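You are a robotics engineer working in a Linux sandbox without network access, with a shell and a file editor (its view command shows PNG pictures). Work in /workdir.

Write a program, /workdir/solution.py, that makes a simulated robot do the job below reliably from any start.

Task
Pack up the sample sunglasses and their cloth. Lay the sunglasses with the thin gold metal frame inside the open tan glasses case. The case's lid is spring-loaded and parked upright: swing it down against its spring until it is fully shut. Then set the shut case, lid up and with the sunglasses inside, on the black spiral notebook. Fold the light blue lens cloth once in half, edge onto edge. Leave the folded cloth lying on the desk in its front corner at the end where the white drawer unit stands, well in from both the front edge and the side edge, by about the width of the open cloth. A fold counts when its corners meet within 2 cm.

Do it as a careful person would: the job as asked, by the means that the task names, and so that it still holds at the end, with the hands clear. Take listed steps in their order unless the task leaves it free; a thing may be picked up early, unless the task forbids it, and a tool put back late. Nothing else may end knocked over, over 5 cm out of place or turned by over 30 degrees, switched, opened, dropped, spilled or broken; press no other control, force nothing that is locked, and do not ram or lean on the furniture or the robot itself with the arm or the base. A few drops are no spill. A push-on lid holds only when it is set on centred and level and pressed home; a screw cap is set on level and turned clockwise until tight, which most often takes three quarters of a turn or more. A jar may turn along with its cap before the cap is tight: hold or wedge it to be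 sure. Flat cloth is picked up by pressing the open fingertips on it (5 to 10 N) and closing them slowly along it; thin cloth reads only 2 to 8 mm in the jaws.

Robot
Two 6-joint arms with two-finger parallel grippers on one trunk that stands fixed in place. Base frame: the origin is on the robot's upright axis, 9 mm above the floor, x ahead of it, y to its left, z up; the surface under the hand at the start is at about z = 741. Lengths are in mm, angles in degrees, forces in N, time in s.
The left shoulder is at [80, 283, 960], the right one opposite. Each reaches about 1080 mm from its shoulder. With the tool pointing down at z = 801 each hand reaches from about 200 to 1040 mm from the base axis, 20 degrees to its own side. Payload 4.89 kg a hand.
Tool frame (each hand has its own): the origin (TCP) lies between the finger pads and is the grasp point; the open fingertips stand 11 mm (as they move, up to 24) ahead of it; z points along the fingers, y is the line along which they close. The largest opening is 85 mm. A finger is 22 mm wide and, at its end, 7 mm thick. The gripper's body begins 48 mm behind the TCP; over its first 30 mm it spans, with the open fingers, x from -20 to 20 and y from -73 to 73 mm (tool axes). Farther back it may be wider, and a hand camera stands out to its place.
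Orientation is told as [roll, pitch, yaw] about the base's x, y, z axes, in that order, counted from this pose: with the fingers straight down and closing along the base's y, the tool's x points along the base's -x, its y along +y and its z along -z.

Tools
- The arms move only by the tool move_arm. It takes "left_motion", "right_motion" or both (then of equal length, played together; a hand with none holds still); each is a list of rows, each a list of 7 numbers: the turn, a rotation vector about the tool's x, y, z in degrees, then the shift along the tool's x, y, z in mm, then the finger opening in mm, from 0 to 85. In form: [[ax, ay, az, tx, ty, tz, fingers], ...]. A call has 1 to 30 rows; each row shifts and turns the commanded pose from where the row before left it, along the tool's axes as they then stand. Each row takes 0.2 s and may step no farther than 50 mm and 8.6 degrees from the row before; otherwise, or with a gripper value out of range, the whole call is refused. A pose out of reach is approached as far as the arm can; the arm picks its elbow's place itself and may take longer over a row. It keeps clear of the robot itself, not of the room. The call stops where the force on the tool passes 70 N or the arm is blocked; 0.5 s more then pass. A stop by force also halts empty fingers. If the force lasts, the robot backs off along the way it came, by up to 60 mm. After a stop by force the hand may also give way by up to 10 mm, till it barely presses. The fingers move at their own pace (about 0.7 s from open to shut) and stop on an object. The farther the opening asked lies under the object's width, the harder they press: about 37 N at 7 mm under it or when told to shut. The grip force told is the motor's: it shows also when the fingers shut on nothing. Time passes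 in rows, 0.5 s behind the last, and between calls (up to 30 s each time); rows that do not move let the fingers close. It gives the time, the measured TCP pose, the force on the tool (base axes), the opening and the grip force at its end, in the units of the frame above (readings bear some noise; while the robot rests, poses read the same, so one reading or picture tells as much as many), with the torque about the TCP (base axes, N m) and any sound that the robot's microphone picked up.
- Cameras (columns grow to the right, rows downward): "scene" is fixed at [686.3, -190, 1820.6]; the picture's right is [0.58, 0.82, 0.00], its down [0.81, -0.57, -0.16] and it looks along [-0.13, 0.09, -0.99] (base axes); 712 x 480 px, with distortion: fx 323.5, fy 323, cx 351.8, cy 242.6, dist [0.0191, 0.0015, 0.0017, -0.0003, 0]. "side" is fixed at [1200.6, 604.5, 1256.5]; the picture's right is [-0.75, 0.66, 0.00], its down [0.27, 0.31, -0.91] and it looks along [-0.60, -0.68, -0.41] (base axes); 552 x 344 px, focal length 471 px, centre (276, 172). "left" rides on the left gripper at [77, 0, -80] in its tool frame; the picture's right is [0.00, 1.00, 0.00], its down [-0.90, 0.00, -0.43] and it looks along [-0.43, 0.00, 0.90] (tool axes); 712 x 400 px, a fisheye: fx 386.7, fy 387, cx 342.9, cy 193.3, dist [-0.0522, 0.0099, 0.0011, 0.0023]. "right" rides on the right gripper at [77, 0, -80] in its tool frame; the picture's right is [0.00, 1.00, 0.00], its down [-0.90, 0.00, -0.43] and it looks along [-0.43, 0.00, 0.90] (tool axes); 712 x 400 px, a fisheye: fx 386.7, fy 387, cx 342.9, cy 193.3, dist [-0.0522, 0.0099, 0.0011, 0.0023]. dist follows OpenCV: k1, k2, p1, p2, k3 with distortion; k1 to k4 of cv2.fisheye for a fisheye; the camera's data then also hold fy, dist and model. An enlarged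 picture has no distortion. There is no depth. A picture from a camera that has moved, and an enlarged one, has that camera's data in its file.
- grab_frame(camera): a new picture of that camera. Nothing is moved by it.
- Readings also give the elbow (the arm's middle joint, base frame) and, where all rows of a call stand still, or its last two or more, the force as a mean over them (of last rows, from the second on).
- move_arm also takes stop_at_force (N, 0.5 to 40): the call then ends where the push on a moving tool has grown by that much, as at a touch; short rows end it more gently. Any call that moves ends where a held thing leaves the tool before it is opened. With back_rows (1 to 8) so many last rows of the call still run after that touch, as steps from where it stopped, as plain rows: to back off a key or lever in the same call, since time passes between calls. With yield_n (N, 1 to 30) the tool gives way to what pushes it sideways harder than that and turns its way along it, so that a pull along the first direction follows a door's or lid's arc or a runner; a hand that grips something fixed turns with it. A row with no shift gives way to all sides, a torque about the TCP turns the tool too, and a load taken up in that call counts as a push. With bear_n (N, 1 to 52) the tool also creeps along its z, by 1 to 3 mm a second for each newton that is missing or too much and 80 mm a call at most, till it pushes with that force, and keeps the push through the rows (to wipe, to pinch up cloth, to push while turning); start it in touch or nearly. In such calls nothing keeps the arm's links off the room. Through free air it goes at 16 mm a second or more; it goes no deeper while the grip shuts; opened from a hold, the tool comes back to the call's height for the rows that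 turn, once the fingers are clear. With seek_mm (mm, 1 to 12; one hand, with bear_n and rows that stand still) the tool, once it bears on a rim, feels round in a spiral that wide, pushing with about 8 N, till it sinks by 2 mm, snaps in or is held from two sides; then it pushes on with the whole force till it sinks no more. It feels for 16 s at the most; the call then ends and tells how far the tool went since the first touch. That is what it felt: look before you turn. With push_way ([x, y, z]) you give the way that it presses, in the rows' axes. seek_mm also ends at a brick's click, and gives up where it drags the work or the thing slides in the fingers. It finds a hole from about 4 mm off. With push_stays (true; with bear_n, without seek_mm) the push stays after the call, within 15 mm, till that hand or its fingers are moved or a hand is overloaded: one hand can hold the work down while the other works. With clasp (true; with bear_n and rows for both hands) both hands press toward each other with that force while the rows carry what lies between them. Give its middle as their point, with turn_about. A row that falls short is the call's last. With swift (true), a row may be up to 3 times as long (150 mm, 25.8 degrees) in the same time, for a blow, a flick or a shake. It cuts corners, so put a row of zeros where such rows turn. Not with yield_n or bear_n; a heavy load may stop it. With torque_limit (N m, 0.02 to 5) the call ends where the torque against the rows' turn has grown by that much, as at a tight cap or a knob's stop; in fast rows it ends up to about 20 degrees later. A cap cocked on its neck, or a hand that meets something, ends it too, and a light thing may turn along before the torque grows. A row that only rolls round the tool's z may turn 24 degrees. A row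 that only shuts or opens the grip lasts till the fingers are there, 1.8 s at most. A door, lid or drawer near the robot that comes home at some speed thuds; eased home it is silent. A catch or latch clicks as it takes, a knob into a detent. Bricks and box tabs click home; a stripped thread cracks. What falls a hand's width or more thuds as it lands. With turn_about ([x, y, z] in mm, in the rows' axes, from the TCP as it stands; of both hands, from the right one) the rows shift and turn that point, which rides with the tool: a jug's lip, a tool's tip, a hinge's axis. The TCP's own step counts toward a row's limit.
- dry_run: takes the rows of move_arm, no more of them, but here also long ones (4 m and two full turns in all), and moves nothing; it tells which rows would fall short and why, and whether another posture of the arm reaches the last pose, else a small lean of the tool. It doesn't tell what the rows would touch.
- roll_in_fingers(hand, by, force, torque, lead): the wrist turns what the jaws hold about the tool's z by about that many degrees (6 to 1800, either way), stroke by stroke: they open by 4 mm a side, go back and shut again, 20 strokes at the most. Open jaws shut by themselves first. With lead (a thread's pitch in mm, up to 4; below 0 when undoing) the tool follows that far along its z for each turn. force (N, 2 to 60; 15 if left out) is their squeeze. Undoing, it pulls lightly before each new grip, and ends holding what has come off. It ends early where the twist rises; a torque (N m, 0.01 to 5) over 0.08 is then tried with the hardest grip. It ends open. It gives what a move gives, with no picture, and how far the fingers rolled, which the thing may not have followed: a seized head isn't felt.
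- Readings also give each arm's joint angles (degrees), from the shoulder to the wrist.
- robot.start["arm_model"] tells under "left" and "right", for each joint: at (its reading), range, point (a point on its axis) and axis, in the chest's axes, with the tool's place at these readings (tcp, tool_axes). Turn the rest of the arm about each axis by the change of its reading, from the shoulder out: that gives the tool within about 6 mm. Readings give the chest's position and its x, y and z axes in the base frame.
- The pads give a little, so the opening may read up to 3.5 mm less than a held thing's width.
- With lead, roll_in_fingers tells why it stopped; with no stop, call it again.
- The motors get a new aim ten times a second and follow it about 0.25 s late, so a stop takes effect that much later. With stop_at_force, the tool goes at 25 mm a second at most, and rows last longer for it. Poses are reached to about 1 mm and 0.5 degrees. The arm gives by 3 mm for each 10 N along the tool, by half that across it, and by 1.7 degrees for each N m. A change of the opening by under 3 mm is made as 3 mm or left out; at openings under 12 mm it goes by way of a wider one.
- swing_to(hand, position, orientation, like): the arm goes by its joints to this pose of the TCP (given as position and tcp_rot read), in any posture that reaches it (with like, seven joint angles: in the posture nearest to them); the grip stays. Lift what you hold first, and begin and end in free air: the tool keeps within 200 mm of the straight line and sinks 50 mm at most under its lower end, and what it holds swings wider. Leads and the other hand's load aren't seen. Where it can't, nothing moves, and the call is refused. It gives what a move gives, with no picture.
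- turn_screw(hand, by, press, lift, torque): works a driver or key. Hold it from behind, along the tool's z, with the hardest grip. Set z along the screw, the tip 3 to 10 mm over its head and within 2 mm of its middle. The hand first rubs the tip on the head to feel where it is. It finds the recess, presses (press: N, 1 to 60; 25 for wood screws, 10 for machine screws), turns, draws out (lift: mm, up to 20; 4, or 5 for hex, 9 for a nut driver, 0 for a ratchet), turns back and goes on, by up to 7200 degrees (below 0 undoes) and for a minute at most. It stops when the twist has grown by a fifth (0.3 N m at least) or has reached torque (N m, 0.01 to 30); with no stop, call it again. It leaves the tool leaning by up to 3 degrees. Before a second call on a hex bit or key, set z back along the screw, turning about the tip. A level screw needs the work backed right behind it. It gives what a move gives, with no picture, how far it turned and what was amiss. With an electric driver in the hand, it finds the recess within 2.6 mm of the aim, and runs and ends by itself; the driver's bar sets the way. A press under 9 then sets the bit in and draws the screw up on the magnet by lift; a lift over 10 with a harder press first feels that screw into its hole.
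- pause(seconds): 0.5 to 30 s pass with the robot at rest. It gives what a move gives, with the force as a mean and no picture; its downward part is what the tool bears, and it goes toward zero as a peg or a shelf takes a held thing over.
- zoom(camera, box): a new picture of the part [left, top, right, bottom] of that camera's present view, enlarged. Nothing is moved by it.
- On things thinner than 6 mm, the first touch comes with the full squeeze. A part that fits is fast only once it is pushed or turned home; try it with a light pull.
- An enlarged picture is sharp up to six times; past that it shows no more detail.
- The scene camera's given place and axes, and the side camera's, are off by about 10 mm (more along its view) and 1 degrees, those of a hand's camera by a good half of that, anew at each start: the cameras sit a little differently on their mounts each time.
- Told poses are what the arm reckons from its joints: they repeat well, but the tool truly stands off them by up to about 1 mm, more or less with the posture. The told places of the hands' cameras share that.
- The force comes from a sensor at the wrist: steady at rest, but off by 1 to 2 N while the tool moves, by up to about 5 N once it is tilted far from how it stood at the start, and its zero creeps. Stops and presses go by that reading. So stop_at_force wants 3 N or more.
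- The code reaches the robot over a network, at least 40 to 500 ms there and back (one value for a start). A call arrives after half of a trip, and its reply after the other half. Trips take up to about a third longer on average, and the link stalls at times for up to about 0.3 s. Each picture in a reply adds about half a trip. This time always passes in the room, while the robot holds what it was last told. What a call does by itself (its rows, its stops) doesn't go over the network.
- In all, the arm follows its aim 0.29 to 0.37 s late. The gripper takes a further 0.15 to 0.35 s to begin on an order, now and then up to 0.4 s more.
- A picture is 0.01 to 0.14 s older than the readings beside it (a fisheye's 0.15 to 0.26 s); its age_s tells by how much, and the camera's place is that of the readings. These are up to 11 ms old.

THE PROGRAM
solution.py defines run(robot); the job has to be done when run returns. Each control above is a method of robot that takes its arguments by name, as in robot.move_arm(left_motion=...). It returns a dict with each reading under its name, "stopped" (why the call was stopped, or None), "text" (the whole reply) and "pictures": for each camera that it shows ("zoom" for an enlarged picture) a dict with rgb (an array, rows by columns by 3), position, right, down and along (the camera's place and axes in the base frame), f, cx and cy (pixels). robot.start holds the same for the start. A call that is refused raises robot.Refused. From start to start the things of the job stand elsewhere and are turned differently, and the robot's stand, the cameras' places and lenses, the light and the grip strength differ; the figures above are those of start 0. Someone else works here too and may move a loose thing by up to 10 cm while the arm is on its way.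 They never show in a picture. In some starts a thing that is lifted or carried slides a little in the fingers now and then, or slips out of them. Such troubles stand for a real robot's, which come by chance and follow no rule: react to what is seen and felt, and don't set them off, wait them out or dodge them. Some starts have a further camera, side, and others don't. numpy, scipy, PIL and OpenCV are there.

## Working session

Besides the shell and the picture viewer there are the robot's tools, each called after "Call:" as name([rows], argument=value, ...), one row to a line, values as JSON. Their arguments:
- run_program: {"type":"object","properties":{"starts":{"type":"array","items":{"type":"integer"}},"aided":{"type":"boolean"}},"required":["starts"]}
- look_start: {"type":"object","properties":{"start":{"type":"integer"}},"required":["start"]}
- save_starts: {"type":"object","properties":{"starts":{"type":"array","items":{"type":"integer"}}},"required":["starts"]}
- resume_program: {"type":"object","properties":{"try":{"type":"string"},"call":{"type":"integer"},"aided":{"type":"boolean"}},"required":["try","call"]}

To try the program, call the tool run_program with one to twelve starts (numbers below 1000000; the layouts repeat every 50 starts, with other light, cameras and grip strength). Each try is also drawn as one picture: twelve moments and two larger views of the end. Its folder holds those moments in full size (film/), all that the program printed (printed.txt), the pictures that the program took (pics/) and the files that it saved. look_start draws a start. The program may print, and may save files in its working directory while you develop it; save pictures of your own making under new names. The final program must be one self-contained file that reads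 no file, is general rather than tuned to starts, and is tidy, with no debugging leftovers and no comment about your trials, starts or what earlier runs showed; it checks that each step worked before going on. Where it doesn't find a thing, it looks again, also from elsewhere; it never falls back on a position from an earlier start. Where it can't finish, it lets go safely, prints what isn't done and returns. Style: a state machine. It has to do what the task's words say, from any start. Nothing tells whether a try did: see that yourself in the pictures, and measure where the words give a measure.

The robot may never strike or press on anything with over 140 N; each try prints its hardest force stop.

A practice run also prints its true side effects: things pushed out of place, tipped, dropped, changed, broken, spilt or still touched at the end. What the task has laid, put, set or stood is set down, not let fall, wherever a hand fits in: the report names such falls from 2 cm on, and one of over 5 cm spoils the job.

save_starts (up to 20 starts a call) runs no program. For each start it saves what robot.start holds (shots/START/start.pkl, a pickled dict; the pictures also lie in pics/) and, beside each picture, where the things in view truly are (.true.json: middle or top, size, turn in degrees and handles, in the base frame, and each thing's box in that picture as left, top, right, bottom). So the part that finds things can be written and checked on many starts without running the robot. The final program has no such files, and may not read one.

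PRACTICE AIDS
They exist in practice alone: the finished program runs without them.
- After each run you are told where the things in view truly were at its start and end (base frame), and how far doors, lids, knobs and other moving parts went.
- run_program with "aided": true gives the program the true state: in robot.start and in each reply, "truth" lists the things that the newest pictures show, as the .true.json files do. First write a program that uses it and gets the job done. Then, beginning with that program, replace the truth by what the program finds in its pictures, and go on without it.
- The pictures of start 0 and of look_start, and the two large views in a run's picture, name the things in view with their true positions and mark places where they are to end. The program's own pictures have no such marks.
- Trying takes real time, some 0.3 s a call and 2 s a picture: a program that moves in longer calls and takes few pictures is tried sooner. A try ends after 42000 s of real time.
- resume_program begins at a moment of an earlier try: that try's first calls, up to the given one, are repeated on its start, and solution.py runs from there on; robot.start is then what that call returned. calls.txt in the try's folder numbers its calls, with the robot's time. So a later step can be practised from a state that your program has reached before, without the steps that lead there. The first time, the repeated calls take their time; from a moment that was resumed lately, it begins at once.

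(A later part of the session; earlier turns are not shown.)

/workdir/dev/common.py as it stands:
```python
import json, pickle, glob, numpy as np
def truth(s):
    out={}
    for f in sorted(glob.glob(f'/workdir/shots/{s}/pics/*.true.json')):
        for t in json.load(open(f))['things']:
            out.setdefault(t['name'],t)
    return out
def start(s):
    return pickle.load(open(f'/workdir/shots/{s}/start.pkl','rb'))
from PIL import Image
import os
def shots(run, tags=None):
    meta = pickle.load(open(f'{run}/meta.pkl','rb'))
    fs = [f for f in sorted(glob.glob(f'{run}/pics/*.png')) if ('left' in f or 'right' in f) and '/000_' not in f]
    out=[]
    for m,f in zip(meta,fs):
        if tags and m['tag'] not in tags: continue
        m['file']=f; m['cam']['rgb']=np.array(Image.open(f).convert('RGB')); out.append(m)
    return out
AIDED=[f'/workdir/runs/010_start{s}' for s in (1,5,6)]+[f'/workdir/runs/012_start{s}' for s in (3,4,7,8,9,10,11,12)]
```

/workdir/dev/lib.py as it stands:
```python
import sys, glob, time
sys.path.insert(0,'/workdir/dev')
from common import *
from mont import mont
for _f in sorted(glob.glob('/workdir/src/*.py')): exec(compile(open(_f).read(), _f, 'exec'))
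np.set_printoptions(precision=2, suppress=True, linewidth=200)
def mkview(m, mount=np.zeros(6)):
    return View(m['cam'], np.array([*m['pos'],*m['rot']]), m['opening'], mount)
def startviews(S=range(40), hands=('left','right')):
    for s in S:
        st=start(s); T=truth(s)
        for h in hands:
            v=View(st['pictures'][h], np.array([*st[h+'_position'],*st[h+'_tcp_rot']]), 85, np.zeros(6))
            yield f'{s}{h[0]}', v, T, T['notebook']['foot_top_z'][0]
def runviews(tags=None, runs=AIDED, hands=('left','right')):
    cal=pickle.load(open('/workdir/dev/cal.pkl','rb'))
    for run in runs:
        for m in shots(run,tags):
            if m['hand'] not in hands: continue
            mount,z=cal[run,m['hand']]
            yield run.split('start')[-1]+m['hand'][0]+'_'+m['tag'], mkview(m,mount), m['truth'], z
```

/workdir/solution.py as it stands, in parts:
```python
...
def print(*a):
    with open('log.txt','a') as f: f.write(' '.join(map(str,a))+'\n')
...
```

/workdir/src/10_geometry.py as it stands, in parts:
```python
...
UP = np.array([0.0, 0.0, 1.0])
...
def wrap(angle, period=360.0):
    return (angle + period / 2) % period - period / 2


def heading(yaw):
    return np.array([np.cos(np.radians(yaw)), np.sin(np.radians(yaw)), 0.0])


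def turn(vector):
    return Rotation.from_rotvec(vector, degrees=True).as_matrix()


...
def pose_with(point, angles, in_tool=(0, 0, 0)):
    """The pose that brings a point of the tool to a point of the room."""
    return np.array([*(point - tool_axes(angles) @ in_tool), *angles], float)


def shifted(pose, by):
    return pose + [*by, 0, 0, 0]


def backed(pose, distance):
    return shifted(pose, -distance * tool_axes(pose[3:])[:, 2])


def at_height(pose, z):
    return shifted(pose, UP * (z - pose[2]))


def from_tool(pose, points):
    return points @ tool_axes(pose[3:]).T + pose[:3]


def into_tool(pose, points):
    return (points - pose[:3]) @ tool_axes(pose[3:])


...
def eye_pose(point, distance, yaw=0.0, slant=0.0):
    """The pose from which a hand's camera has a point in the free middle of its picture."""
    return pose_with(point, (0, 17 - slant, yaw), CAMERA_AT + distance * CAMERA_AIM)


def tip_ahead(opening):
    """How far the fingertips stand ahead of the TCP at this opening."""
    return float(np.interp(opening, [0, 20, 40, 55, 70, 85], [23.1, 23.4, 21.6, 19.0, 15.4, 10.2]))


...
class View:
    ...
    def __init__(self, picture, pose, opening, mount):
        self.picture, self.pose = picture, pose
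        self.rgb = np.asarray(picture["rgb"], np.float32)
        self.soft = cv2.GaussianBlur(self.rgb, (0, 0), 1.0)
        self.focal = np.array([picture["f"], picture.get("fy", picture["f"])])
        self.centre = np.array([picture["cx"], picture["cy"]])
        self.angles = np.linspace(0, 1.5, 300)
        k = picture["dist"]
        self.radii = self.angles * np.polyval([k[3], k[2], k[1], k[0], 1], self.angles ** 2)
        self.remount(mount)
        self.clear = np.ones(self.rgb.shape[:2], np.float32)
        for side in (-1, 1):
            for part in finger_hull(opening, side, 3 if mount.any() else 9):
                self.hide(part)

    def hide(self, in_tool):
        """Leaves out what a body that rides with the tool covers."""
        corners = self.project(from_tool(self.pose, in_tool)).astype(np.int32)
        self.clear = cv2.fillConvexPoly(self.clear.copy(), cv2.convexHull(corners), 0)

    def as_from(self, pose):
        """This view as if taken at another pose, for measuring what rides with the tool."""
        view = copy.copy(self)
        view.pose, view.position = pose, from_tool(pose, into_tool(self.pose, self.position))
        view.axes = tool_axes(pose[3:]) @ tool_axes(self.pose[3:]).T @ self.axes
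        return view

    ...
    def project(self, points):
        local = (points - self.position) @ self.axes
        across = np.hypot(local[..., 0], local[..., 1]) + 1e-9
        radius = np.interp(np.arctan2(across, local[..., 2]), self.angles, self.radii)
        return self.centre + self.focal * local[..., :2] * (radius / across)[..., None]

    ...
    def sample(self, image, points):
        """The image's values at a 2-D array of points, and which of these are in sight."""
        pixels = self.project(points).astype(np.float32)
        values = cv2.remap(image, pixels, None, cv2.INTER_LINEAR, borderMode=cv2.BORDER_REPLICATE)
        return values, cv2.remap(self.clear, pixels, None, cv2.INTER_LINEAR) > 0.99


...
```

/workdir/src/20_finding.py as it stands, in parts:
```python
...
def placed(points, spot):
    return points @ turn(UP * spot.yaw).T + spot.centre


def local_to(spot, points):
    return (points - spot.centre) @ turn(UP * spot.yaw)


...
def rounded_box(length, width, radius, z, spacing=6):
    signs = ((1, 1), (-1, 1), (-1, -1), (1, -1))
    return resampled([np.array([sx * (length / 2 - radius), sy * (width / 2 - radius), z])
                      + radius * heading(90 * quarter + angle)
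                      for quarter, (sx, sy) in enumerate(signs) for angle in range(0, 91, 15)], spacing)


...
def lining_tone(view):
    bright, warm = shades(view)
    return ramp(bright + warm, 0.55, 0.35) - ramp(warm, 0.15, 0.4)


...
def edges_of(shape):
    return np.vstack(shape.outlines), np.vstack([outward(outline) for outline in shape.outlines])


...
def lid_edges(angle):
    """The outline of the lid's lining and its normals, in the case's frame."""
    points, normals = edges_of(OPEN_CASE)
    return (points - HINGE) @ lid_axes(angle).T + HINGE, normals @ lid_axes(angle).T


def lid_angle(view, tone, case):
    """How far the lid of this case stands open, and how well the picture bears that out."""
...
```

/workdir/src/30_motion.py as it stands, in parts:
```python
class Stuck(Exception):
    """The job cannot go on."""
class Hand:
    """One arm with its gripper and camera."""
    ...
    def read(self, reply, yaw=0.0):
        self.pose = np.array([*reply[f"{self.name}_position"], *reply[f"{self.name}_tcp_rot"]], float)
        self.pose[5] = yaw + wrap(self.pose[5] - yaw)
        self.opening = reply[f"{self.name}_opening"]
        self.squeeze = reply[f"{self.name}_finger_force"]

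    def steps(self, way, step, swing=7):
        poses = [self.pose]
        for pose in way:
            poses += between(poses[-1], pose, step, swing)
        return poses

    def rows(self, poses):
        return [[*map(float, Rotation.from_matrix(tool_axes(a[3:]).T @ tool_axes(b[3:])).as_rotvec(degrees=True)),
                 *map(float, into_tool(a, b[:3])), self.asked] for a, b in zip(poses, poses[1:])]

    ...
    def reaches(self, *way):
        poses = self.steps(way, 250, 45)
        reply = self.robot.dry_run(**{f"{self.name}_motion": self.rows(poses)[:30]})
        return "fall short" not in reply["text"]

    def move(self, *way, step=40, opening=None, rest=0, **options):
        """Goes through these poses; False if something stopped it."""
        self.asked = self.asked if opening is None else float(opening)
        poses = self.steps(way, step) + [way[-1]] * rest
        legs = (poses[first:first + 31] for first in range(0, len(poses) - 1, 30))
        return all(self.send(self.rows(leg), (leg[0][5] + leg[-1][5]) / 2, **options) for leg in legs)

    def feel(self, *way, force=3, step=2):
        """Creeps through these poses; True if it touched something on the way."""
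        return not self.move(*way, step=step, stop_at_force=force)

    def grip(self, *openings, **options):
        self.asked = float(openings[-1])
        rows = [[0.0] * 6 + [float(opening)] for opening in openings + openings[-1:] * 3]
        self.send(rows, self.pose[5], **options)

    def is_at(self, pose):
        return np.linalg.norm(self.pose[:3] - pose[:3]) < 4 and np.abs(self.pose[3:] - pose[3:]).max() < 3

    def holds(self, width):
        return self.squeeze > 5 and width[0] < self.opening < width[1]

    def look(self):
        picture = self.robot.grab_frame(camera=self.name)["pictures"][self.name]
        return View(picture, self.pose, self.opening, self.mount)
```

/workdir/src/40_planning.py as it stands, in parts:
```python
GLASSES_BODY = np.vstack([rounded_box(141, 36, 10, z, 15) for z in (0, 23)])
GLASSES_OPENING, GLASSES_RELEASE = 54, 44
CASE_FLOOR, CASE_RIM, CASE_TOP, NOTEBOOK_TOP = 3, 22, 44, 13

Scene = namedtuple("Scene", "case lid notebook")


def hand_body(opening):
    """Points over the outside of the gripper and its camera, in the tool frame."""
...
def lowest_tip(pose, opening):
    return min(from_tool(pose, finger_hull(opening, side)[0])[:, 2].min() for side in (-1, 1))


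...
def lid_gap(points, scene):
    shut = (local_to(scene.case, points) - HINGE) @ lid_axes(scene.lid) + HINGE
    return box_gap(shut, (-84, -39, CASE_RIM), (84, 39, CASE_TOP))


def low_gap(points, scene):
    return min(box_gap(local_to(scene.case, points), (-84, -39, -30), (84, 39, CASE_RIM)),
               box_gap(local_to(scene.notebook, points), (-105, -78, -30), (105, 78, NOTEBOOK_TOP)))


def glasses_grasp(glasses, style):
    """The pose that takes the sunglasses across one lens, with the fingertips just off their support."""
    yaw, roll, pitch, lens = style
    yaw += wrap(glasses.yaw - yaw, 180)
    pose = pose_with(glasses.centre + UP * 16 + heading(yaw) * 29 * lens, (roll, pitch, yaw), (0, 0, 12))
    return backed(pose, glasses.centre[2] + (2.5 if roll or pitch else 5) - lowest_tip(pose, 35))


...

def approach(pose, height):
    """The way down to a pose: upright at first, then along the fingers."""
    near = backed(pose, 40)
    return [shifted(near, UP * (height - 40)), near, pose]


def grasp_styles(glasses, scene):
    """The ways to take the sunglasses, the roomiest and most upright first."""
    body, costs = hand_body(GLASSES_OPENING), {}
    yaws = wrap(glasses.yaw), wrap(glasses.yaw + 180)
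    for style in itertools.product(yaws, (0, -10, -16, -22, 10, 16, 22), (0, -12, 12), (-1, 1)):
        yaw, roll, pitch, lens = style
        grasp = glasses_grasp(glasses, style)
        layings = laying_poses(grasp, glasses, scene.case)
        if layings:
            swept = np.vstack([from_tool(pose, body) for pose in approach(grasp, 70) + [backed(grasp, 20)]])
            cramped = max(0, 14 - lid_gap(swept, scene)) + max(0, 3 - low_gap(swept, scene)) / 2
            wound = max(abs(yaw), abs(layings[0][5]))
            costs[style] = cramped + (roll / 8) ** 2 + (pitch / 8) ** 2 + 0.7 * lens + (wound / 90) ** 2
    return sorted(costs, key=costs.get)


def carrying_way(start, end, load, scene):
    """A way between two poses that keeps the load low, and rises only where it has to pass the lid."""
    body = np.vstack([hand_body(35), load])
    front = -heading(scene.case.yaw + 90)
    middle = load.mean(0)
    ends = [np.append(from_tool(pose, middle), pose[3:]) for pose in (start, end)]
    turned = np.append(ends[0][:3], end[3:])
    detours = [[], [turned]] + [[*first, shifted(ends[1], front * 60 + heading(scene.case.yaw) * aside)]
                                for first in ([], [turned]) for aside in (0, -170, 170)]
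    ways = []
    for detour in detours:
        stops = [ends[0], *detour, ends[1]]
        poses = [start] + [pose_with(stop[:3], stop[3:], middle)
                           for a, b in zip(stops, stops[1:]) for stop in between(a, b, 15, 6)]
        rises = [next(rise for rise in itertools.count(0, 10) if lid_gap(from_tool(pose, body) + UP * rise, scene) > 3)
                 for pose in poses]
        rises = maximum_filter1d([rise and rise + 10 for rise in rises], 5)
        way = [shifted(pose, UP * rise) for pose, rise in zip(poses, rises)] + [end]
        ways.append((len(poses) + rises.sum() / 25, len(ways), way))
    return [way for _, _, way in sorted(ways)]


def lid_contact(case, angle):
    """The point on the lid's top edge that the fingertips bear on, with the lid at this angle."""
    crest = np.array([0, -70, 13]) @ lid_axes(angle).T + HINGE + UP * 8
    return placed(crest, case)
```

```bash
cd /workdir && python3 - <<'EOF'
p='/workdir/src/10_geometry.py'; s=open(p).read()
s=s.replace('''                self.hide(part)

    def hide(self, in_tool):
        """Leaves out what a body that rides with the tool covers."""
        corners = self.project(from_tool(self.pose, in_tool)).astype(np.int32)
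        self.clear = cv2.fillConvexPoly(self.clear.copy(), cv2.convexHull(corners), 0)
''','''                self.hide(from_tool(pose, part))

    def hide(self, body):
        """Leaves out the part of the picture that a body covers."""
        self.clear = cv2.fillConvexPoly(self.clear.copy(), cv2.convexHull(self.project(body).astype(np.int32)), 0)
''')
open(p,'w').write(s)
p='/workdir/src/30_motion.py'; s=open(p).read()
s=s.replace('''        poses = self.steps(way, 250, 45)
        reply = self.robot.dry_run(**{f"{self.name}_motion": self.rows(poses)[:30]})
        return "fall short" not in reply["text"]
''','''        """Whether the arm can take all these poses, once it has come to the first."""
        lead = self.steps(way[:1], 500, 60)
        picks = np.linspace(0, len(way) - 1, min(len(way), 22)).round().astype(int)
        reply = self.robot.dry_run(**{f"{self.name}_motion": self.rows(lead + [way[pick] for pick in picks[1:]])})
        return "fall short" not in reply["text"]
''').replace(', once it has come to the first','')
open(p,'w').write(s)
p='/workdir/src/40_planning.py'; s=open(p).read()
a=s.index('def glasses_grasp'); b=s.index('def carrying_way')
s=s[:a]+'''def approach(pose, height):
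    """The way down to a pose: upright at first, then along the fingers."""
    near = backed(pose, 40)
    return [shifted(near, UP * (height - 40)), near, pose]


def glasses_grasp(glasses, hold):
    """The pose that takes the sunglasses across one lens, with the fingertips just off their support."""
    yaw = hold.yaw + wrap(glasses.yaw - hold.yaw, 180)
    pose = pose_with(glasses.centre + UP * 16 + heading(yaw) * 29 * hold.lens, (hold.roll, hold.pitch, yaw), (0, 0, 12))
    return backed(pose, glasses.centre[2] + (2.5 if hold.roll or hold.pitch else 5) - lowest_tip(pose, 35))


def laying_pose(grasp, glasses, hold, case):
    """The pose that puts the held sunglasses on the case's floor, with the hand leaning away from the lid."""
    yaw = wrap(case.yaw + (180 if hold.away < 0 else 0) - wrap(glasses.yaw - grasp[5], 180))
    angles = (hold.away * np.clip(hold.away * hold.roll, 10, 13), hold.pitch, yaw)
    return pose_with(case.centre + UP * (CASE_FLOOR + 16), angles, into_tool(grasp, glasses.centre + UP * 16))


def glasses_holds(glasses, scene):
    """The ways to hold the sunglasses, the roomiest and most upright first."""
    body, costs = hand_body(GLASSES_OPENING), {}
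    yaws = wrap(glasses.yaw), wrap(glasses.yaw + 180)
    for yaw, lean, pitch, lens, away in itertools.product(yaws, (0, 10, 16, 22), (0, -12, 12), (-1, 1), (-1, 1)):
        hold = Hold(yaw, lean * away, pitch, lens, away)
        grasp = glasses_grasp(glasses, hold)
        swept = np.vstack([from_tool(pose, body) for pose in approach(grasp, 70) + [backed(grasp, 20)]])
        cramped = max(0, 14 - lid_gap(swept, scene)) + max(0, 3 - low_gap(swept, scene)) / 2
        wound = max(abs(yaw), abs(laying_pose(grasp, glasses, hold, scene.case)[5]))
        costs[hold] = cramped + (lean / 8) ** 2 + (pitch / 8) ** 2 + 0.7 * lens + (wound / 105) ** 4
    return sorted(costs, key=costs.get)


'''+s[b:]
s=s.replace('''Scene = namedtuple("Scene", "case lid notebook")
''','''Scene = namedtuple("Scene", "case lid notebook")
Hold = namedtuple("Hold", "yaw roll pitch lens away")
''')
s=s.replace('def carrying_way(','def carrying_ways(').replace('"""A way between two poses that keeps the load low, and rises only where it has to pass the lid."""','"""Ways between two poses, the shortest first, that keep the load low and rise only to pass the lid."""')
s=s.replace('''    front = -heading(scene.case.yaw + 90)
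''','')
s=s.replace('''    detours = [[], [turned]] + [[*first, shifted(ends[1], front * 60 + heading(scene.case.yaw) * aside)]
                                for first in ([], [turned]) for aside in (0, -170, 170)]
''','''    fronts = [shifted(ends[1], turn(UP * scene.case.yaw) @ [aside, -60, 0]) for aside in (0, -170, 170)]
    farther = [shifted(stop, (70, 0, 0)) for stop in (ends[0], turned)]
    detours = [first + last for first in ([], [turned], farther) for last in [[]] + [[front] for front in fronts]]
''')
s+='''

def case_grasp(case, angles):
    yaw = angles[2] + wrap(case.yaw - angles[2], 180)
    return pose_with(case.centre + UP * CASE_GRIPPED_AT, (*angles[:2], yaw))
'''
s=s.replace('''CASE_FLOOR, CASE_RIM, CASE_TOP, NOTEBOOK_TOP = 3, 22, 44, 13''','''CASE_BODY = np.vstack([rounded_box(172, 82, 10, z, 15) for z in (0, 46)])
CASE_FLOOR, CASE_RIM, CASE_GRIPPED_AT, CASE_TOP, NOTEBOOK_TOP = 3, 22, 24.5, 44, 13''')
open(p,'w').write(s)
EOF
cat > src/50_job.py <<'EOF'
GLASSES_WIDTH, CASE_WIDTH, CLOTH_WIDTH = (26, 44), (71, 82), (0.6, 10)
LID_OPENING = 40
LOOKOUTS = {"left": [(410, 340), (410, 90), (410, 590), (620, 340), (620, 90), (620, 590)],
            "right": [(420, -190), (420, -400), (620, -190), (420, 20)]}


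def apart(first, second):
    return np.linalg.norm(first[:2] - second[:2])


def unmoved(now, before, tolerance):
    return now is not None and apart(now.centre, before.centre) < tolerance and abs(wrap(now.yaw - before.yaw, 180)) < 12


def find_glasses(view, near, reach):
    """The sunglasses, also where they lie on something a little above the given level."""
    best = None
    for raised in (0, 10, 20):
        spot = find(view, GLASSES, near + UP * raised, reach)
        if spot and (best is None or spot.score > best.score + 0.08):
            best = spot
        if best and best.score > 0.8:
            break
    return best


class Job:
    """The state machine. Each state is a method that does or checks one step and returns the next state."""

    VISITS = 10

    def __init__(self, robot):
        self.left, self.right = Hand(robot, "left"), Hand(robot, "right")
        self.desk = 750.0
        self.desk_felt = False
        self.surveys = {}
        self.glasses = self.case = self.lid = self.notebook = self.cloth = self.corner = None
        self.hold = self.grasp = None
        self.to_do = ["lay the sunglasses in the case", "shut the lid", "set the case on the notebook",
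                      "fold the cloth and leave it in the desk's corner"]
        self.done = 0

    def run(self):
        state, visits = self.survey, Counter()
        while state:
            visits[state] += 1
            if visits[state] > self.VISITS:
                raise Stuck(f"no progress at '{state.__name__}'")
            state = state()

    # Moving about and looking

    def on_desk(self, point):
        return np.array([point[0], point[1], self.desk])

    def scene(self):
        return Scene(self.case, self.lid, self.notebook)

    def travel(self, hand, goal, opening=85):
        """Goes to a pose by a way above everything on the desk."""
        start, end = (at_height(pose, max(pose[2], self.desk + 150)) for pose in (hand.pose, goal))
        risen = hand.is_at(start) or hand.move(start, step=25)
        if not (risen and hand.move(end, goal, opening=opening, rest=1)):
            raise Stuck(f"the {hand.name} arm is blocked")
        if not hand.is_at(goal):
            hand.move(goal, rest=1)

    def view_of(self, hand, point, distance=300, yaw=0, slant=0):
        self.travel(hand, eye_pose(point, distance, yaw, slant))
        return hand.look()

    def park(self, hand):
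        side = 1 if hand is self.left else -1
        self.travel(hand, np.array([480, 400 * side, self.desk + 300, 0, 0, 0]))

    def locate(self, hand, name, last, finder):
        """Looks for a thing where it last was, then all over the desk; gives it and a view from straight above."""
        places = [(self.on_desk(last.centre), 320)] if last else []
        for place, distance in places + [(self.on_desk(place), 440) for place in LOOKOUTS[hand.name]]:
            view = self.view_of(hand, place, distance)
            spot = finder(view, place, 0.7 * distance)
            if spot and (distance > 320 or apart(spot.centre, place) > 40):
                place = self.on_desk(spot.centre)
                view = self.view_of(hand, place, 320)
                spot = finder(view, place, 150)
            if spot:
                return spot, view
        raise Stuck(f"the {name} is not to be seen")

    def locate_shape(self, shape, last):
        return self.locate(self.left, shape.name, last, lambda view, near, reach: find(view, shape, near, reach))

    def note_desk_height(self, z):
        """Takes over a height felt by touch, and corrects the cameras by it."""
        self.desk, self.desk_felt = z, True
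        for hand in (self.left, self.right):
            hand.mount = calibrate(self.surveys[hand], LOOKOUTS[hand.name][0], z, 0.01)[0]
        self.case, self.notebook, self.glasses = (spot._replace(centre=self.on_desk(spot.centre))
                                                  for spot in (self.case, self.notebook, self.glasses))

    # States: getting to know the desk

    def survey(self):
        """Finds how the hand cameras sit, how high the desk is, and roughly where the things are."""
        heights = []
        for hand in (self.right, self.left):
            middle = self.on_desk(LOOKOUTS[hand.name][0])
            views = self.surveys.setdefault(hand, [])
            aim = middle + [60 + 10 * len(views), 0, 0]
            views += [self.view_of(hand, aim, 340, 70, 27), self.view_of(hand, aim, 320, -70, 17),
                      self.view_of(hand, middle, 520)]
            mount, height, agreeing = calibrate(views, middle, self.desk, 12)
            if agreeing < 50:
                return self.survey
            hand.mount = mount
            heights.append(height)
            if hand is self.right:
                self.park(hand)
        self.desk = float(np.mean(heights))
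        overview = self.left.look()
        self.glasses, self.case, self.notebook = (find(overview, shape, self.on_desk(middle), 450)
                                                  for shape in (GLASSES, OPEN_CASE, NOTEBOOK))
        self.notebook = self.notebook or self.locate_shape(NOTEBOOK, None)[0]
        return self.check_open_case

    # States: the sunglasses

    def check_open_case(self):
        """Looks into the case: are the sunglasses lying wholly inside?"""
        self.case, view = self.locate_shape(OPEN_CASE, self.case)
        self.lid, proof = lid_angle(view, lining_tone(view), self.case)
        if proof < 0.3:
            self.case = None
            return self.check_open_case
        glasses = find(view, GLASSES._replace(enough=0.3), self.case.centre + UP * CASE_FLOOR, 25)
        if glasses and (np.abs(local_to(self.case, placed(GLASSES_BODY, glasses))[:, :2]) < (83, 39)).all():
            self.done = 1
            return self.shut_lid
        self.done = 0
        return self.take_glasses

    def carrying_way(self, start, laying, grasp):
        load = into_tool(grasp, placed(GLASSES_BODY, self.glasses))
        ways = carrying_ways(start, backed(laying, 36), load, self.scene())
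        return next((way for way in ways if self.left.reaches(*way)), None)

    def choose_hold(self):
        for hold in glasses_holds(self.glasses, self.scene()):
            grasp = glasses_grasp(self.glasses, hold)
            laying = laying_pose(grasp, self.glasses, hold, self.case)
            if (self.left.reaches(*approach(backed(grasp, -8), 125)) and self.left.reaches(*approach(laying, 125))
                    and self.carrying_way(shifted(grasp, UP * 36), laying, grasp)):
                return hold
        raise Stuck("the sunglasses are out of reach")

    def take_glasses(self):
        hand = self.left
        self.glasses, _ = self.locate(hand, GLASSES.name, self.glasses, find_glasses)
        self.hold = self.choose_hold()
        for stage in (0, 1):
            above = approach(glasses_grasp(self.glasses, self.hold), 125)[stage]
            if stage == 0:
                self.travel(hand, above, GLASSES_OPENING)
            elif hand.feel(at_height(above, hand.pose[2]), above, above, force=6, step=10):
                return self.check_open_case
            seen = find_glasses(hand.look(), self.on_desk(self.glasses.centre), 40)
            if not unmoved(seen, self.glasses, 15):
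                return self.check_open_case
            self.glasses = seen
        grasp = glasses_grasp(self.glasses, self.hold)
        hand.move(backed(grasp, 40), step=10)
        touched = hand.feel(backed(grasp, -12))
        tip = lowest_tip(hand.pose, GLASSES_OPENING)
        if tip > self.glasses.centre[2] + 14:
            hand.move(backed(grasp, 40), step=10)
            return self.check_open_case
        if touched and not self.desk_felt and abs(tip - self.desk) < 6:
            self.note_desk_height(tip)
            grasp = glasses_grasp(self.glasses, self.hold)
        hand.move(backed(grasp, max(0, tip - self.glasses.centre[2] - 1)), step=5)
        hand.grip(42, 42, 32)
        self.grasp = hand.pose
        if hand.holds(GLASSES_WIDTH):
            hand.move(shifted(self.grasp, UP * 36), step=8, rest=1)
        return self.lay_glasses if hand.holds(GLASSES_WIDTH) else self.free_left_hand

    def free_left_hand(self):
        """Opens the fingers a little and draws them back from the sunglasses."""
        hand = self.left
        self.glasses = self.glasses._replace(centre=from_tool(hand.pose, into_tool(self.grasp, self.glasses.centre)))
        hand.grip(max(GLASSES_RELEASE, min(hand.opening + 9, 85)))
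        hand.move(backed(hand.pose, 35), step=6)
        hand.move(backed(hand.pose, 50), step=20)
        return self.check_open_case

    def lay_glasses(self):
        """Carries the sunglasses over the case, checks both there, and lowers them to its floor."""
        hand = self.left
        way = self.carrying_way(hand.pose, laying_pose(self.grasp, self.glasses, self.hold, self.case), self.grasp)
        if way is None:
            hand.feel(at_height(hand.pose, self.desk))
            return self.free_left_hand
        hand.move(*way, rest=1)
        if not hand.holds(GLASSES_WIDTH):
            return self.free_left_hand
        view = hand.look()
        held = fit_outline(view.as_from(self.grasp), *edges_of(GLASSES), self.glasses, GLASSES.contrast)
        if held.score > 0.45:
            self.glasses = held
        view.hide(from_tool(hand.pose, into_tool(self.grasp, placed(GLASSES_BODY, self.glasses))))
        case = self.track_case(view)
        if case is None:
            return self.find_case_again
        self.case = case
        laying = laying_pose(self.grasp, self.glasses, self.hold, self.case)
        hand.move(backed(laying, 32), step=10)
        hand.feel(backed(laying, -8))
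        return self.free_left_hand

    def track_case(self, view):
        """The open case seen from close by; None if it no longer stands where it stood."""
        edges = [np.vstack(pair) for pair in zip(edges_of(OPEN_CASE), lid_edges(self.lid))]
        points, normals = (part[view.sample(view.clear, placed(edges[0], self.case)[None])[1][0]] for part in edges)
        if len(points) < 20:
            return self.case
        case = fit_outline(view, points, normals, self.case, OPEN_CASE.contrast)
        return case if case.score > 0.6 else None

    def find_case_again(self):
        """Looks for the case with the sunglasses in the hand."""
        hand = self.left
        load = into_tool(self.grasp, placed(GLASSES_BODY, self.glasses))
        for aside in (170, -170):
            place = self.case.centre + heading(hand.pose[5] + 90) * aside
            self.travel(hand, eye_pose(place, 290, hand.pose[5]), opening=None)
            view = hand.look()
            view.hide(from_tool(hand.pose, load))
            case = find(view, OPEN_CASE, self.case.centre, 160)
            if case and case.score > 0.62:
                self.case = case
                return self.lay_glasses
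        raise Stuck("the open case is not to be seen")

    # States: the case

    def shut_lid(self):
        """Bears lightly on the lid's top edge, so that the case stays put, and draws it over until it falls shut."""
        hand = self.left
        yaw = wrap(self.case.yaw + 90)
        angles, tip = (0, 0, yaw if abs(yaw) < 130 else wrap(yaw, 180)), (0, 0, tip_ahead(LID_OPENING))

        def on_lid(angle):
            return pose_with(lid_contact(self.case, angle), angles, tip)

        self.travel(hand, shifted(on_lid(self.lid), UP * 30), LID_OPENING)
        case = self.track_case(hand.look())
        if case is None:
            return self.check_open_case
        self.case = case
        hand.move(shifted(on_lid(self.lid), UP * 14), step=10)
        if not hand.feel(shifted(on_lid(self.lid), -UP * 8)):
            return self.check_open_case
        offset = UP * (hand.pose - on_lid(self.lid))[2]
        hand.move(*[shifted(on_lid(angle), offset) for angle in [self.lid] * 2 + list(np.linspace(self.lid, 40, 26))],
                  bear_n=5)
        home = pose_with(placed(np.array([0, -10, CASE_TOP - 7]), self.case), angles, tip)
        for force in (8, 22):
            if not hand.feel(at_height(home, hand.pose[2] - 4), shifted(home, -UP * force / 4), force=force, step=3):
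                return self.check_open_case
            hand.move(shifted(hand.pose, UP * 8), step=4)
            hand.feel(home)
            if lowest_tip(hand.pose, LID_OPENING) < self.desk + CASE_TOP + (2.5 if self.desk_felt else 5):
                self.done = 2
                return self.check_shut_case
        raise Stuck("the lid does not go home")

    def find_shut_case(self, view, near, reach):
        """The shut case, on the desk or on the notebook."""
        spots = [find(view, SHUT_CASE, near + UP * raised, reach) for raised in (0, NOTEBOOK_TOP)]
        fitting = [spot for spot, raised in zip(spots, (False, True))
                   if spot and (np.abs(local_to(self.notebook, spot.centre)[:2]) < (105, 78)).all() == raised]
        return max(fitting, key=lambda spot: spot.score, default=None)

    def check_shut_case(self):
        """Looks at the notebook and the shut case: does the one stand wholly on the other?"""
        self.notebook, _ = self.locate_shape(NOTEBOOK, self.notebook)
        self.case, _ = self.locate(self.left, SHUT_CASE.name, self.case, self.find_shut_case)
        foot = local_to(self.notebook, placed(SHUT_CASE.outlines[0], self.case))
        if (np.abs(foot[:, :2]) < (110, 82)).all():
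            self.done = 3
            self.park(self.left)
            return self.check_cloth
        self.done = 2
        return self.take_case

    def take_case(self):
        hand = self.left
        yaw = wrap(self.case.yaw, 180)
        leans = [(roll, pitch, yaw) for roll in (0, 6, -6) for pitch in (0, 12, 24, -12)]
        angles = next((lean for lean in leans if hand.reaches(*approach(case_grasp(self.case, lean), 130))), None)
        if angles is None:
            raise Stuck("the case is out of reach")
        self.travel(self.right, eye_pose(self.notebook.centre, 500, 90, 42))
        self.travel(hand, backed(case_grasp(self.case, angles), 140))
        for height in (55, 40):
            seen = find(hand.look(), SHUT_CASE, self.case.centre, 30)
            if not unmoved(seen, self.case, 15):
                return self.check_shut_case
            self.case = seen
            hand.move(backed(case_grasp(self.case, angles), height), step=20, rest=1)
        self.grasp = case_grasp(self.case, angles)
        if hand.feel(self.grasp, force=5, step=3) and not hand.is_at(self.grasp):
            return self.check_shut_case
        hand.grip(81, 68)
        if hand.holds(CASE_WIDTH):
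            hand.move(at_height(hand.pose, self.desk + CASE_GRIPPED_AT + NOTEBOOK_TOP + 17), step=8, rest=1)
        return self.set_case if hand.holds(CASE_WIDTH) else self.release_case

    def set_case(self):
        """Carries the case over the notebook, has the other hand's camera confirm that, and lowers it."""
        hand = self.left
        for _ in range(3):
            over = self.notebook.centre + UP * (CASE_GRIPPED_AT + NOTEBOOK_TOP + 17)
            yaws = sorted((wrap(self.notebook.yaw), wrap(self.notebook.yaw + 180)), key=lambda yaw: abs(yaw - 15))
            goals = [pose_with(over, (0, self.grasp[4], yaw)) for yaw in yaws]
            hand.move(next((goal for goal in goals if hand.reaches(goal)), goals[0]), step=20, rest=1)
            if not hand.holds(CASE_WIDTH):
                return self.release_case
            view = self.right.look()
            view.hide(from_tool(hand.pose, into_tool(self.grasp, placed(CASE_BODY, self.case))))
            view.hide(from_tool(hand.pose, hand_body(hand.opening)))
            notebook = find(view, NOTEBOOK._replace(enough=0.35), self.notebook.centre, 130)
            if notebook is None or unmoved(notebook, self.notebook, 20):
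                break
            self.notebook = notebook
        hand.feel(shifted(hand.pose, -UP * 36), force=6)
        return self.release_case

    def release_case(self):
        hand = self.left
        self.case = self.case._replace(centre=hand.pose[:3])
        hand.grip(85)
        hand.move(backed(hand.pose, 45), step=8)
        return self.check_shut_case

EOF
cat > src/60_cloth.py.txt <<'EOF'
    # States: the cloth

    def check_cloth(self):
        return None

    def let_go(self):
        """Sets down whatever a hand still holds and takes both hands clear."""
        for hand in (self.left, self.right):
            if hand.squeeze > 5:
                hand.feel(at_height(hand.pose, self.desk), force=4, step=4)
                hand.grip(min(85, hand.opening + 12))
            hand.move(at_height(hand.pose, max(hand.pose[2], self.desk + 200)), step=15)


def run(robot):
    job = Job(robot)
    try:
        job.run()
    except (Stuck, robot.Refused) as reason:
        print(f"Stopped because {reason}. Not done: {'; '.join(job.to_do[job.done:])}.")
        job.let_go()
EOF
cat > dev/hooks.py <<'EOF'


# ---- dev hooks ----
import pickle, json, functools, time, builtins
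np.set_printoptions(precision=1, suppress=True, linewidth=250)
_T = {}; _meta = []; _prev = {}; _state = ['start']; _clock=[0]
def _log(*a):
    with open('log.txt', 'a') as f: f.write(' '.join(map(str, a)) + '\n')
class _Spy:
    def __init__(s, r): s.r = r; s.start = r.start; s.Refused = r.Refused; s.note(r.start)
    def note(s, rep):
        _clock[0] = rep.get('clock', _clock[0])
        for t in rep.get('truth') or []: _T[t['name']] = t
        snd = [v for k, v in rep.items() if 'sound' in k or 'hear' in k]
        if snd: _log('      SOUND', snd)
        for n, t in _T.items():
            if n in ('gold sunglasses', 'tan glasses case', 'notebook', 'lens cloth', 'eraser', 'caliper', 'tan case lid'):
                c = np.array(t['centre'])
                if n in _prev and np.abs(c - _prev[n]).max() > 2: _log('      MOVED', n, _prev[n], c, t.get('yaw'), t.get('tilt'), t.get('now', ''))
                if n not in _prev or np.abs(c - _prev[n]).max() > 2: _prev[n] = c
        return rep
    def __getattr__(s, k):
        def call(**kw):
            rep = getattr(s.r, k)(**kw)
            if k == 'move_arm':
                h = 'left' if 'left_motion' in kw else 'right'
                _log(f"  {rep['clock']:.1f}", h[0], rep[h+'_position'], rep[h+'_tcp_rot'], 'F', rep[h+'_contact_force'], 'open', rep[h+'_opening'], rep[h+'_finger_force'], {a: b for a, b in kw.items() if 'motion' not in a} or '', (rep['stopped'] or '')[:70])
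            if k == 'dry_run' and 'short' in rep['text']: _log('   dry', rep['text'][:150])
            return s.note(rep)
        return call
_look = Hand.look
def _look2(s):
    v = _look(s)
    _meta.append(dict(tag=_state[0], hand=s.name, pos=s.pose[:3], rot=s.pose[3:], opening=s.opening, mount=s.mount, desk=_job[0].desk, truth=json.loads(json.dumps(_T, default=lambda a: a.tolist())), cam={k: x for k, x in v.picture.items() if k != 'rgb'}))
    pickle.dump(_meta, open('meta.pkl', 'wb')); _log('   pic', len(_meta)-1)
    return v
Hand.look = _look2
_N = {'gold sunglasses': ('gold sunglasses', 0), 'open case': ('tan glasses case', 0), 'shut case': ('tan glasses case', 0), 'notebook': ('notebook', 90)}
def _err(name, s):
    if s is None: return 'None'
    t = _T.get(_N.get(name, [0])[0]); e = ''
    if t:
        tr = Spot(np.array(t['centre']), t['yaw'] + _N[name][1], 0); e = 'err %s' % np.append(local_to(tr, s.centre)[:2], wrap(s.yaw - tr.yaw, 180))
    return '%s %.1f score %.2f %s' % (s.centre, s.yaw, s.score, e)
_find = find; _depth = [0]
def find(view, shape, near, reach):
    _depth[0] += 1; s = _find(view, shape, near, reach); _depth[0] -= 1; _log('   find', shape.name, _err(shape.name, s)); return s
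_fit = fit_outline
def fit_outline(view, p, n, spot, c):
    s = _fit(view, p, n, spot, c)
    if not _depth[0]: _log('   fit', len(p), 'moved', local_to(spot, s.centre)[:2], '%.1f' % wrap(s.yaw - spot.yaw), 'score %.2f' % s.score)
    return s
_cal = calibrate
def calibrate(*a):
    r = _cal(*a); _log('   cal', r, 'true z', _T.get('notebook', {}).get('foot_top_z')); return r
_job = [None]
def _run(self):
    _job[0] = self
    state, visits = self.survey, Counter()
    while state:
        visits[state] += 1; _state[0] = state.__name__; _log('STATE', state.__name__, 'desk %.1f' % self.desk, self.lid, self.hold if state.__name__ == 'lay_glasses' else '')
        if visits[state] > self.VISITS: raise Stuck(f"no progress at '{state.__name__}'")
        try: state = state()
        except Stuck as e: _log('STUCK', e); raise
        state = _redirect(self, state)
    _log('END', _clock[0], dict(Counter({k.__name__: v for k, v in visits.items()})))
def _redirect(job, state): return state
Job.run = _run
_main = run
def run(robot): _main(_Spy(robot))
EOF
cat > dev/build.sh <<'EOF'
cd /workdir
python3 - <<'PY'
import glob
fs=sorted(glob.glob('src/*'))
s=''
for f in fs:
    t=open(f).read()
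    s+= t if (not s or f.endswith('.txt')) else ('\n' if s.rstrip().endswith('"""') and len(s)<3000 else '\n\n')+t
open('main.py','w').write(s)
PY
cat main.py "$@" > solution.py; python3 -m py_compile solution.py
EOF
python3 - <<'EOF'
p='/workdir/dev/lib.py'; s=open(p).read()
s=s.replace("for _f in sorted(glob.glob('/workdir/src/*.py')): exec(compile(open(_f).read(), _f, 'exec'))","exec(compile(open('/workdir/main.py').read(), '/workdir/main.py', 'exec'))")
open(p,'w').write(s)
EOF
bash dev/build.sh dev/hooks.py; wc solution.py
```

```text
 1067  6062 51074 solution.py
```

Call:
run_program(starts=[0,9,12], aided=true)

```text
start 0: the program ran to its end; ended at 161 s after 91 calls; force stops 0; side effects: none; picture: runs/014_start0/film.png
truly, at the start (base frame, mm): gold sunglasses middle [586.0, 128.0, 758.0], turned 158.0 degrees; tan case top [567.0, 251.0, 744.0], turned -165.0 degrees; tan case lid middle [583.0, 192.0, 800.0], turned to 100.0 degrees (shut 0.0, open 100.0); tan glasses case middle [567.0, 251.0, 752.0], turned -165.0 degrees; notebook middle [522.0, -20.0, 748.0], turned 80.0 degrees; lens cloth middle [508.0, -211.0, 742.0], its own corners [[432.0, -138.0, 742.0], [435.0, -288.0, 742.0], [585.0, -284.0, 742.0], [581.0, -134.0, 742.0]], 100% lying open; desk right corner top [508.0, -216.0, 741.0], turned -92.0 degrees; caliper middle [702.0, -223.0, 744.0], turned -92.0 degrees; caliper slide middle [708.0, -156.0, 745.0], slid to 0.0 (shut 0.0, open 150.0); eraser middle [716.0, -50.0, 748.0], turned -22.0 degrees; gold sunglasses outer arm middle [570.0, 120.0, 744.0], turned to 1.2 degrees (shut 0.0, open 86.0); gold sunglasses inner arm middle [594.0, 113.0, 749.0], turned to -0.0 degrees (shut 0.0, open 86.0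); black felt pen cap middle [778.0, 96.0, 748.0], turned -123.0 degrees
truly, at the end (base frame, mm): gold sunglasses middle [520.0, -22.0, 773.0], turned 172.0 degrees; tan case top [519.0, -18.0, 757.0], turned 170.0 degrees; tan case lid middle [519.0, -18.0, 791.0], turned to -0.0 degrees (shut 0.0, open 100.0); tan glasses case middle [519.0, -18.0, 765.0], turned 170.0 degrees; notebook middle [522.0, -20.0, 748.0], turned 80.0 degrees; lens cloth middle [508.0, -211.0, 742.0], its own corners [[432.0, -138.0, 742.0], [435.0, -288.0, 742.0], [585.0, -284.0, 742.0], [581.0, -134.0, 742.0]], 100% lying open; desk right corner top [508.0, -216.0, 741.0], turned -92.0 degrees; caliper middle [702.0, -223.0, 744.0], turned -92.0 degrees; caliper slide middle [708.0, -156.0, 745.0], slid to 0.0 (shut 0.0, open 150.0); eraser middle [716.0, -50.0, 748.0], turned -22.0 degrees; sunglasses sketch middle [929.0, 538.0, 742.0], its own corners [[757.0, 577.0, 742.0], [847.0, 381.0, 742.0], [1101.0, 498.0, 742.0], [1010.0, 694.0, 742.0]], 100% lying open
truly, parts that move: tan case lid turns from 0 (shut) to 100 (open) degrees: 100 at the start, -0 to 100 on the way, -0 at the end; caliper slide slides from 0 (shut) to 150 (open) mm: 0 at the start, 0 to 0 on the way, 0 at the end; gold sunglasses outer arm turns from 0 (shut) to 86 (open) degrees: 1.2 at the start, 1.2 to 1.5 on the way, 1.3 at the end; gold sunglasses inner arm turns from 0 (shut) to 86 (open) degrees: -0 at the start, -0 to -0 on the way, -0 at the end; ruler roller turns from 0 (shut) to 360 (open) degrees: 0.1 at the start, 0.1 to 0.1 on the way, 0.1 at the end
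Stopped because the notebook is not to be seen. Not done: set the case on the notebook; fold the cloth and leave it in the desk's corner.

start 9: the program ran to its end; ended at 164 s after 96 calls; force stops 0; side effects: none; picture: runs/014_start9/film.png
truly, at the start (base frame, mm): gold sunglasses middle [308.0, 347.0, 767.0], turned -106.0 degrees; tan case top [484.0, 227.0, 753.0], turned -131.0 degrees; tan case lid middle [530.0, 187.0, 809.0], turned to 100.0 degrees (shut 0.0, open 100.0); tan glasses case middle [484.0, 227.0, 762.0], turned -131.0 degrees; notebook middle [384.0, 7.0, 757.0], turned -72.0 degrees; lens cloth middle [463.0, -205.0, 751.0], its own corners [[379.0, -141.0, 751.0], [399.0, -290.0, 751.0], [548.0, -269.0, 751.0], [527.0, -121.0, 751.0]], 100% lying open; desk right corner top [464.0, -210.0, 751.0], turned -86.0 degrees; caliper slide middle [655.0, -128.0, 754.0], slid to 0.0 (shut 0.0, open 150.0); caliper middle [657.0, -196.0, 753.0], turned -86.0 degrees; eraser middle [651.0, -22.0, 757.0], turned -16.0 degrees; black felt pen middle [818.0, 484.0, 756.0], turned -45.0 degrees; ruler roller middle [809.0, 241.0, 760.0], turned to 0.1 degrees (shut 0.0, open 360.0); rolling ruler middle [827.0, 253.0, 761.0], turned -57.0 degrees; sunglasses sketch middle [798.0, 585.0, 751.0], its own corners [[623.0, 605.0, 751.0], [735.0, 421.0, 751.0], [974.0, 565.0, 751.0], [862.0, 750.0, 751.0]], 100% lying open; black felt pen cap middle [697.0, 129.0, 757.0], turned -116.0 degrees; gold sunglasses inner arm middle [323.0, 356.0, 758.0], turned to -0.0 degrees (shut 0.0, open 86.0)
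truly, at the end (base frame, mm): gold sunglasses middle [397.0, -3.0, 782.0], turned 29.0 degrees; tan case top [383.0, 5.0, 766.0], turned -163.0 degrees; tan case lid middle [383.0, 5.0, 801.0], turned to -0.0 degrees (shut 0.0, open 100.0); tan glasses case middle [383.0, 5.0, 775.0], turned -163.0 degrees; notebook middle [384.0, 7.0, 757.0], turned -72.0 degrees; lens cloth middle [463.0, -205.0, 751.0], its own corners [[379.0, -141.0, 751.0], [399.0, -290.0, 751.0], [548.0, -269.0, 751.0], [527.0, -121.0, 751.0]], 100% lying open; desk right corner top [464.0, -210.0, 751.0], turned -86.0 degrees; sunglasses sketch middle [798.0, 585.0, 751.0], its own corners [[623.0, 605.0, 751.0], [735.0, 421.0, 751.0], [974.0, 565.0, 751.0], [862.0, 750.0, 751.0]], 100% lying open; black felt pen middle [818.0, 484.0, 756.0], turned -45.0 degrees; caliper middle [657.0, -196.0, 753.0], turned -86.0 degrees; caliper slide middle [655.0, -128.0, 754.0], slid to 0.0 (shut 0.0, open 150.0); harbour blue marker cap middle [897.0, 772.0, 759.0], turned 142.0 degrees; thin metal glasses middle [959.0, 674.0, 767.0], turned -65.0 degrees; denim blue marker cap middle [888.0, 790.0, 759.0], turned 144.0 degrees
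truly, parts that move: tan case lid turns from 0 (shut) to 100 (open) degrees: 100 at the start, -0 to 100 on the way, -0 at the end; caliper slide slides from 0 (shut) to 150 (open) mm: 0 at the start, 0 to 0 on the way, 0 at the end; ruler roller turns from 0 (shut) to 360 (open) degrees: 0.1 at the start, 0.1 to 0.1 on the way, 0.1 at the end; gold sunglasses inner arm turns from 0 (shut) to 86 (open) degrees: -0 at the start, -0 to -0 on the way, -0 at the end; gold sunglasses outer arm turns from 0 (shut) to 86 (open) degrees: 1.2 at the start, 1.2 to 1.5 on the way, 1.3 at the end
Stopped because the notebook is not to be seen. Not done: set the case on the notebook; fold the cloth and leave it in the desk's corner.

start 12: the program ran to its end; ended at 176 s after 96 calls; force stops 0; side effects: none; picture: runs/014_start12/film.png
truly, at the start (base frame, mm): gold sunglasses middle [325.0, 430.0, 762.0], turned -89.0 degrees; tan case top [343.0, 227.0, 748.0], turned -129.0 degrees; tan case lid middle [390.0, 188.0, 804.0], turned to 100.0 degrees (shut 0.0, open 100.0); tan glasses case middle [343.0, 227.0, 757.0], turned -129.0 degrees; notebook middle [384.0, -9.0, 752.0], turned -103.0 degrees; lens cloth middle [445.0, -193.0, 746.0], its own corners [[364.0, -124.0, 746.0], [376.0, -273.0, 746.0], [525.0, -262.0, 746.0], [514.0, -112.0, 746.0]], 100% lying open; desk right corner top [445.0, -198.0, 746.0], turned -90.0 degrees; caliper slide middle [641.0, -128.0, 749.0], slid to 0.0 (shut 0.0, open 150.0); caliper middle [639.0, -195.0, 748.0], turned -90.0 degrees; eraser middle [644.0, -21.0, 752.0], turned -20.0 degrees; gold sunglasses outer arm middle [339.0, 418.0, 749.0], turned to 1.2 degrees (shut 0.0, open 86.0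); gold sunglasses inner arm middle [336.0, 443.0, 753.0], turned to -0.0 degrees (shut 0.0, open 86.0); black felt pen cap middle [698.0, 127.0, 753.0], turned -120.0 degrees; ruler roller middle [817.0, 233.0, 755.0], turned to 0.1 degrees (shut 0.0, open 360.0); rolling ruler middle [835.0, 243.0, 756.0], turned -60.0 degrees; black felt pen middle [841.0, 474.0, 751.0], turned -48.0 degrees
truly, at the end (base frame, mm): gold sunglasses middle [391.0, -17.0, 778.0], turned -4.0 degrees; tan case top [382.0, -10.0, 761.0], turned 168.0 degrees; tan case lid middle [382.0, -10.0, 796.0], turned to -0.0 degrees (shut 0.0, open 100.0); tan glasses case middle [382.0, -10.0, 770.0], turned 168.0 degrees; notebook middle [384.0, -9.0, 752.0], turned -103.0 degrees; lens cloth middle [445.0, -193.0, 746.0], its own corners [[364.0, -124.0, 746.0], [376.0, -273.0, 746.0], [525.0, -262.0, 746.0], [514.0, -112.0, 746.0]], 100% lying open; desk right corner top [445.0, -198.0, 746.0], turned -90.0 degrees; sunglasses sketch middle [827.0, 577.0, 746.0], its own corners [[653.0, 607.0, 746.0], [753.0, 416.0, 746.0], [1001.0, 546.0, 746.0], [900.0, 737.0, 746.0]], 100% lying open; black felt pen middle [841.0, 474.0, 751.0], turned -48.0 degrees; caliper middle [639.0, -195.0, 748.0], turned -90.0 degrees; caliper slide middle [641.0, -128.0, 749.0], slid to 0.0 (shut 0.0, open 150.0)
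truly, parts that move: tan case lid turns from 0 (shut) to 100 (open) degrees: 100 at the start, -0 to 100 on the way, -0 at the end; caliper slide slides from 0 (shut) to 150 (open) mm: 0 at the start, 0 to 0 on the way, 0 at the end; gold sunglasses outer arm turns from 0 (shut) to 86 (open) degrees: 1.2 at the start, 1.2 to 1.6 on the way, 1.3 at the end; gold sunglasses inner arm turns from 0 (shut) to 86 (open) degrees: -0 at the start, -0 to -0 on the way, -0 at the end; ruler roller turns from 0 (shut) to 360 (open) degrees: 0.1 at the start, 0.1 to 0.1 on the way, 0.1 at the end
Stopped because the notebook is not to be seen. Not done: set the case on the notebook; fold the cloth and leave it in the desk's corner.
```

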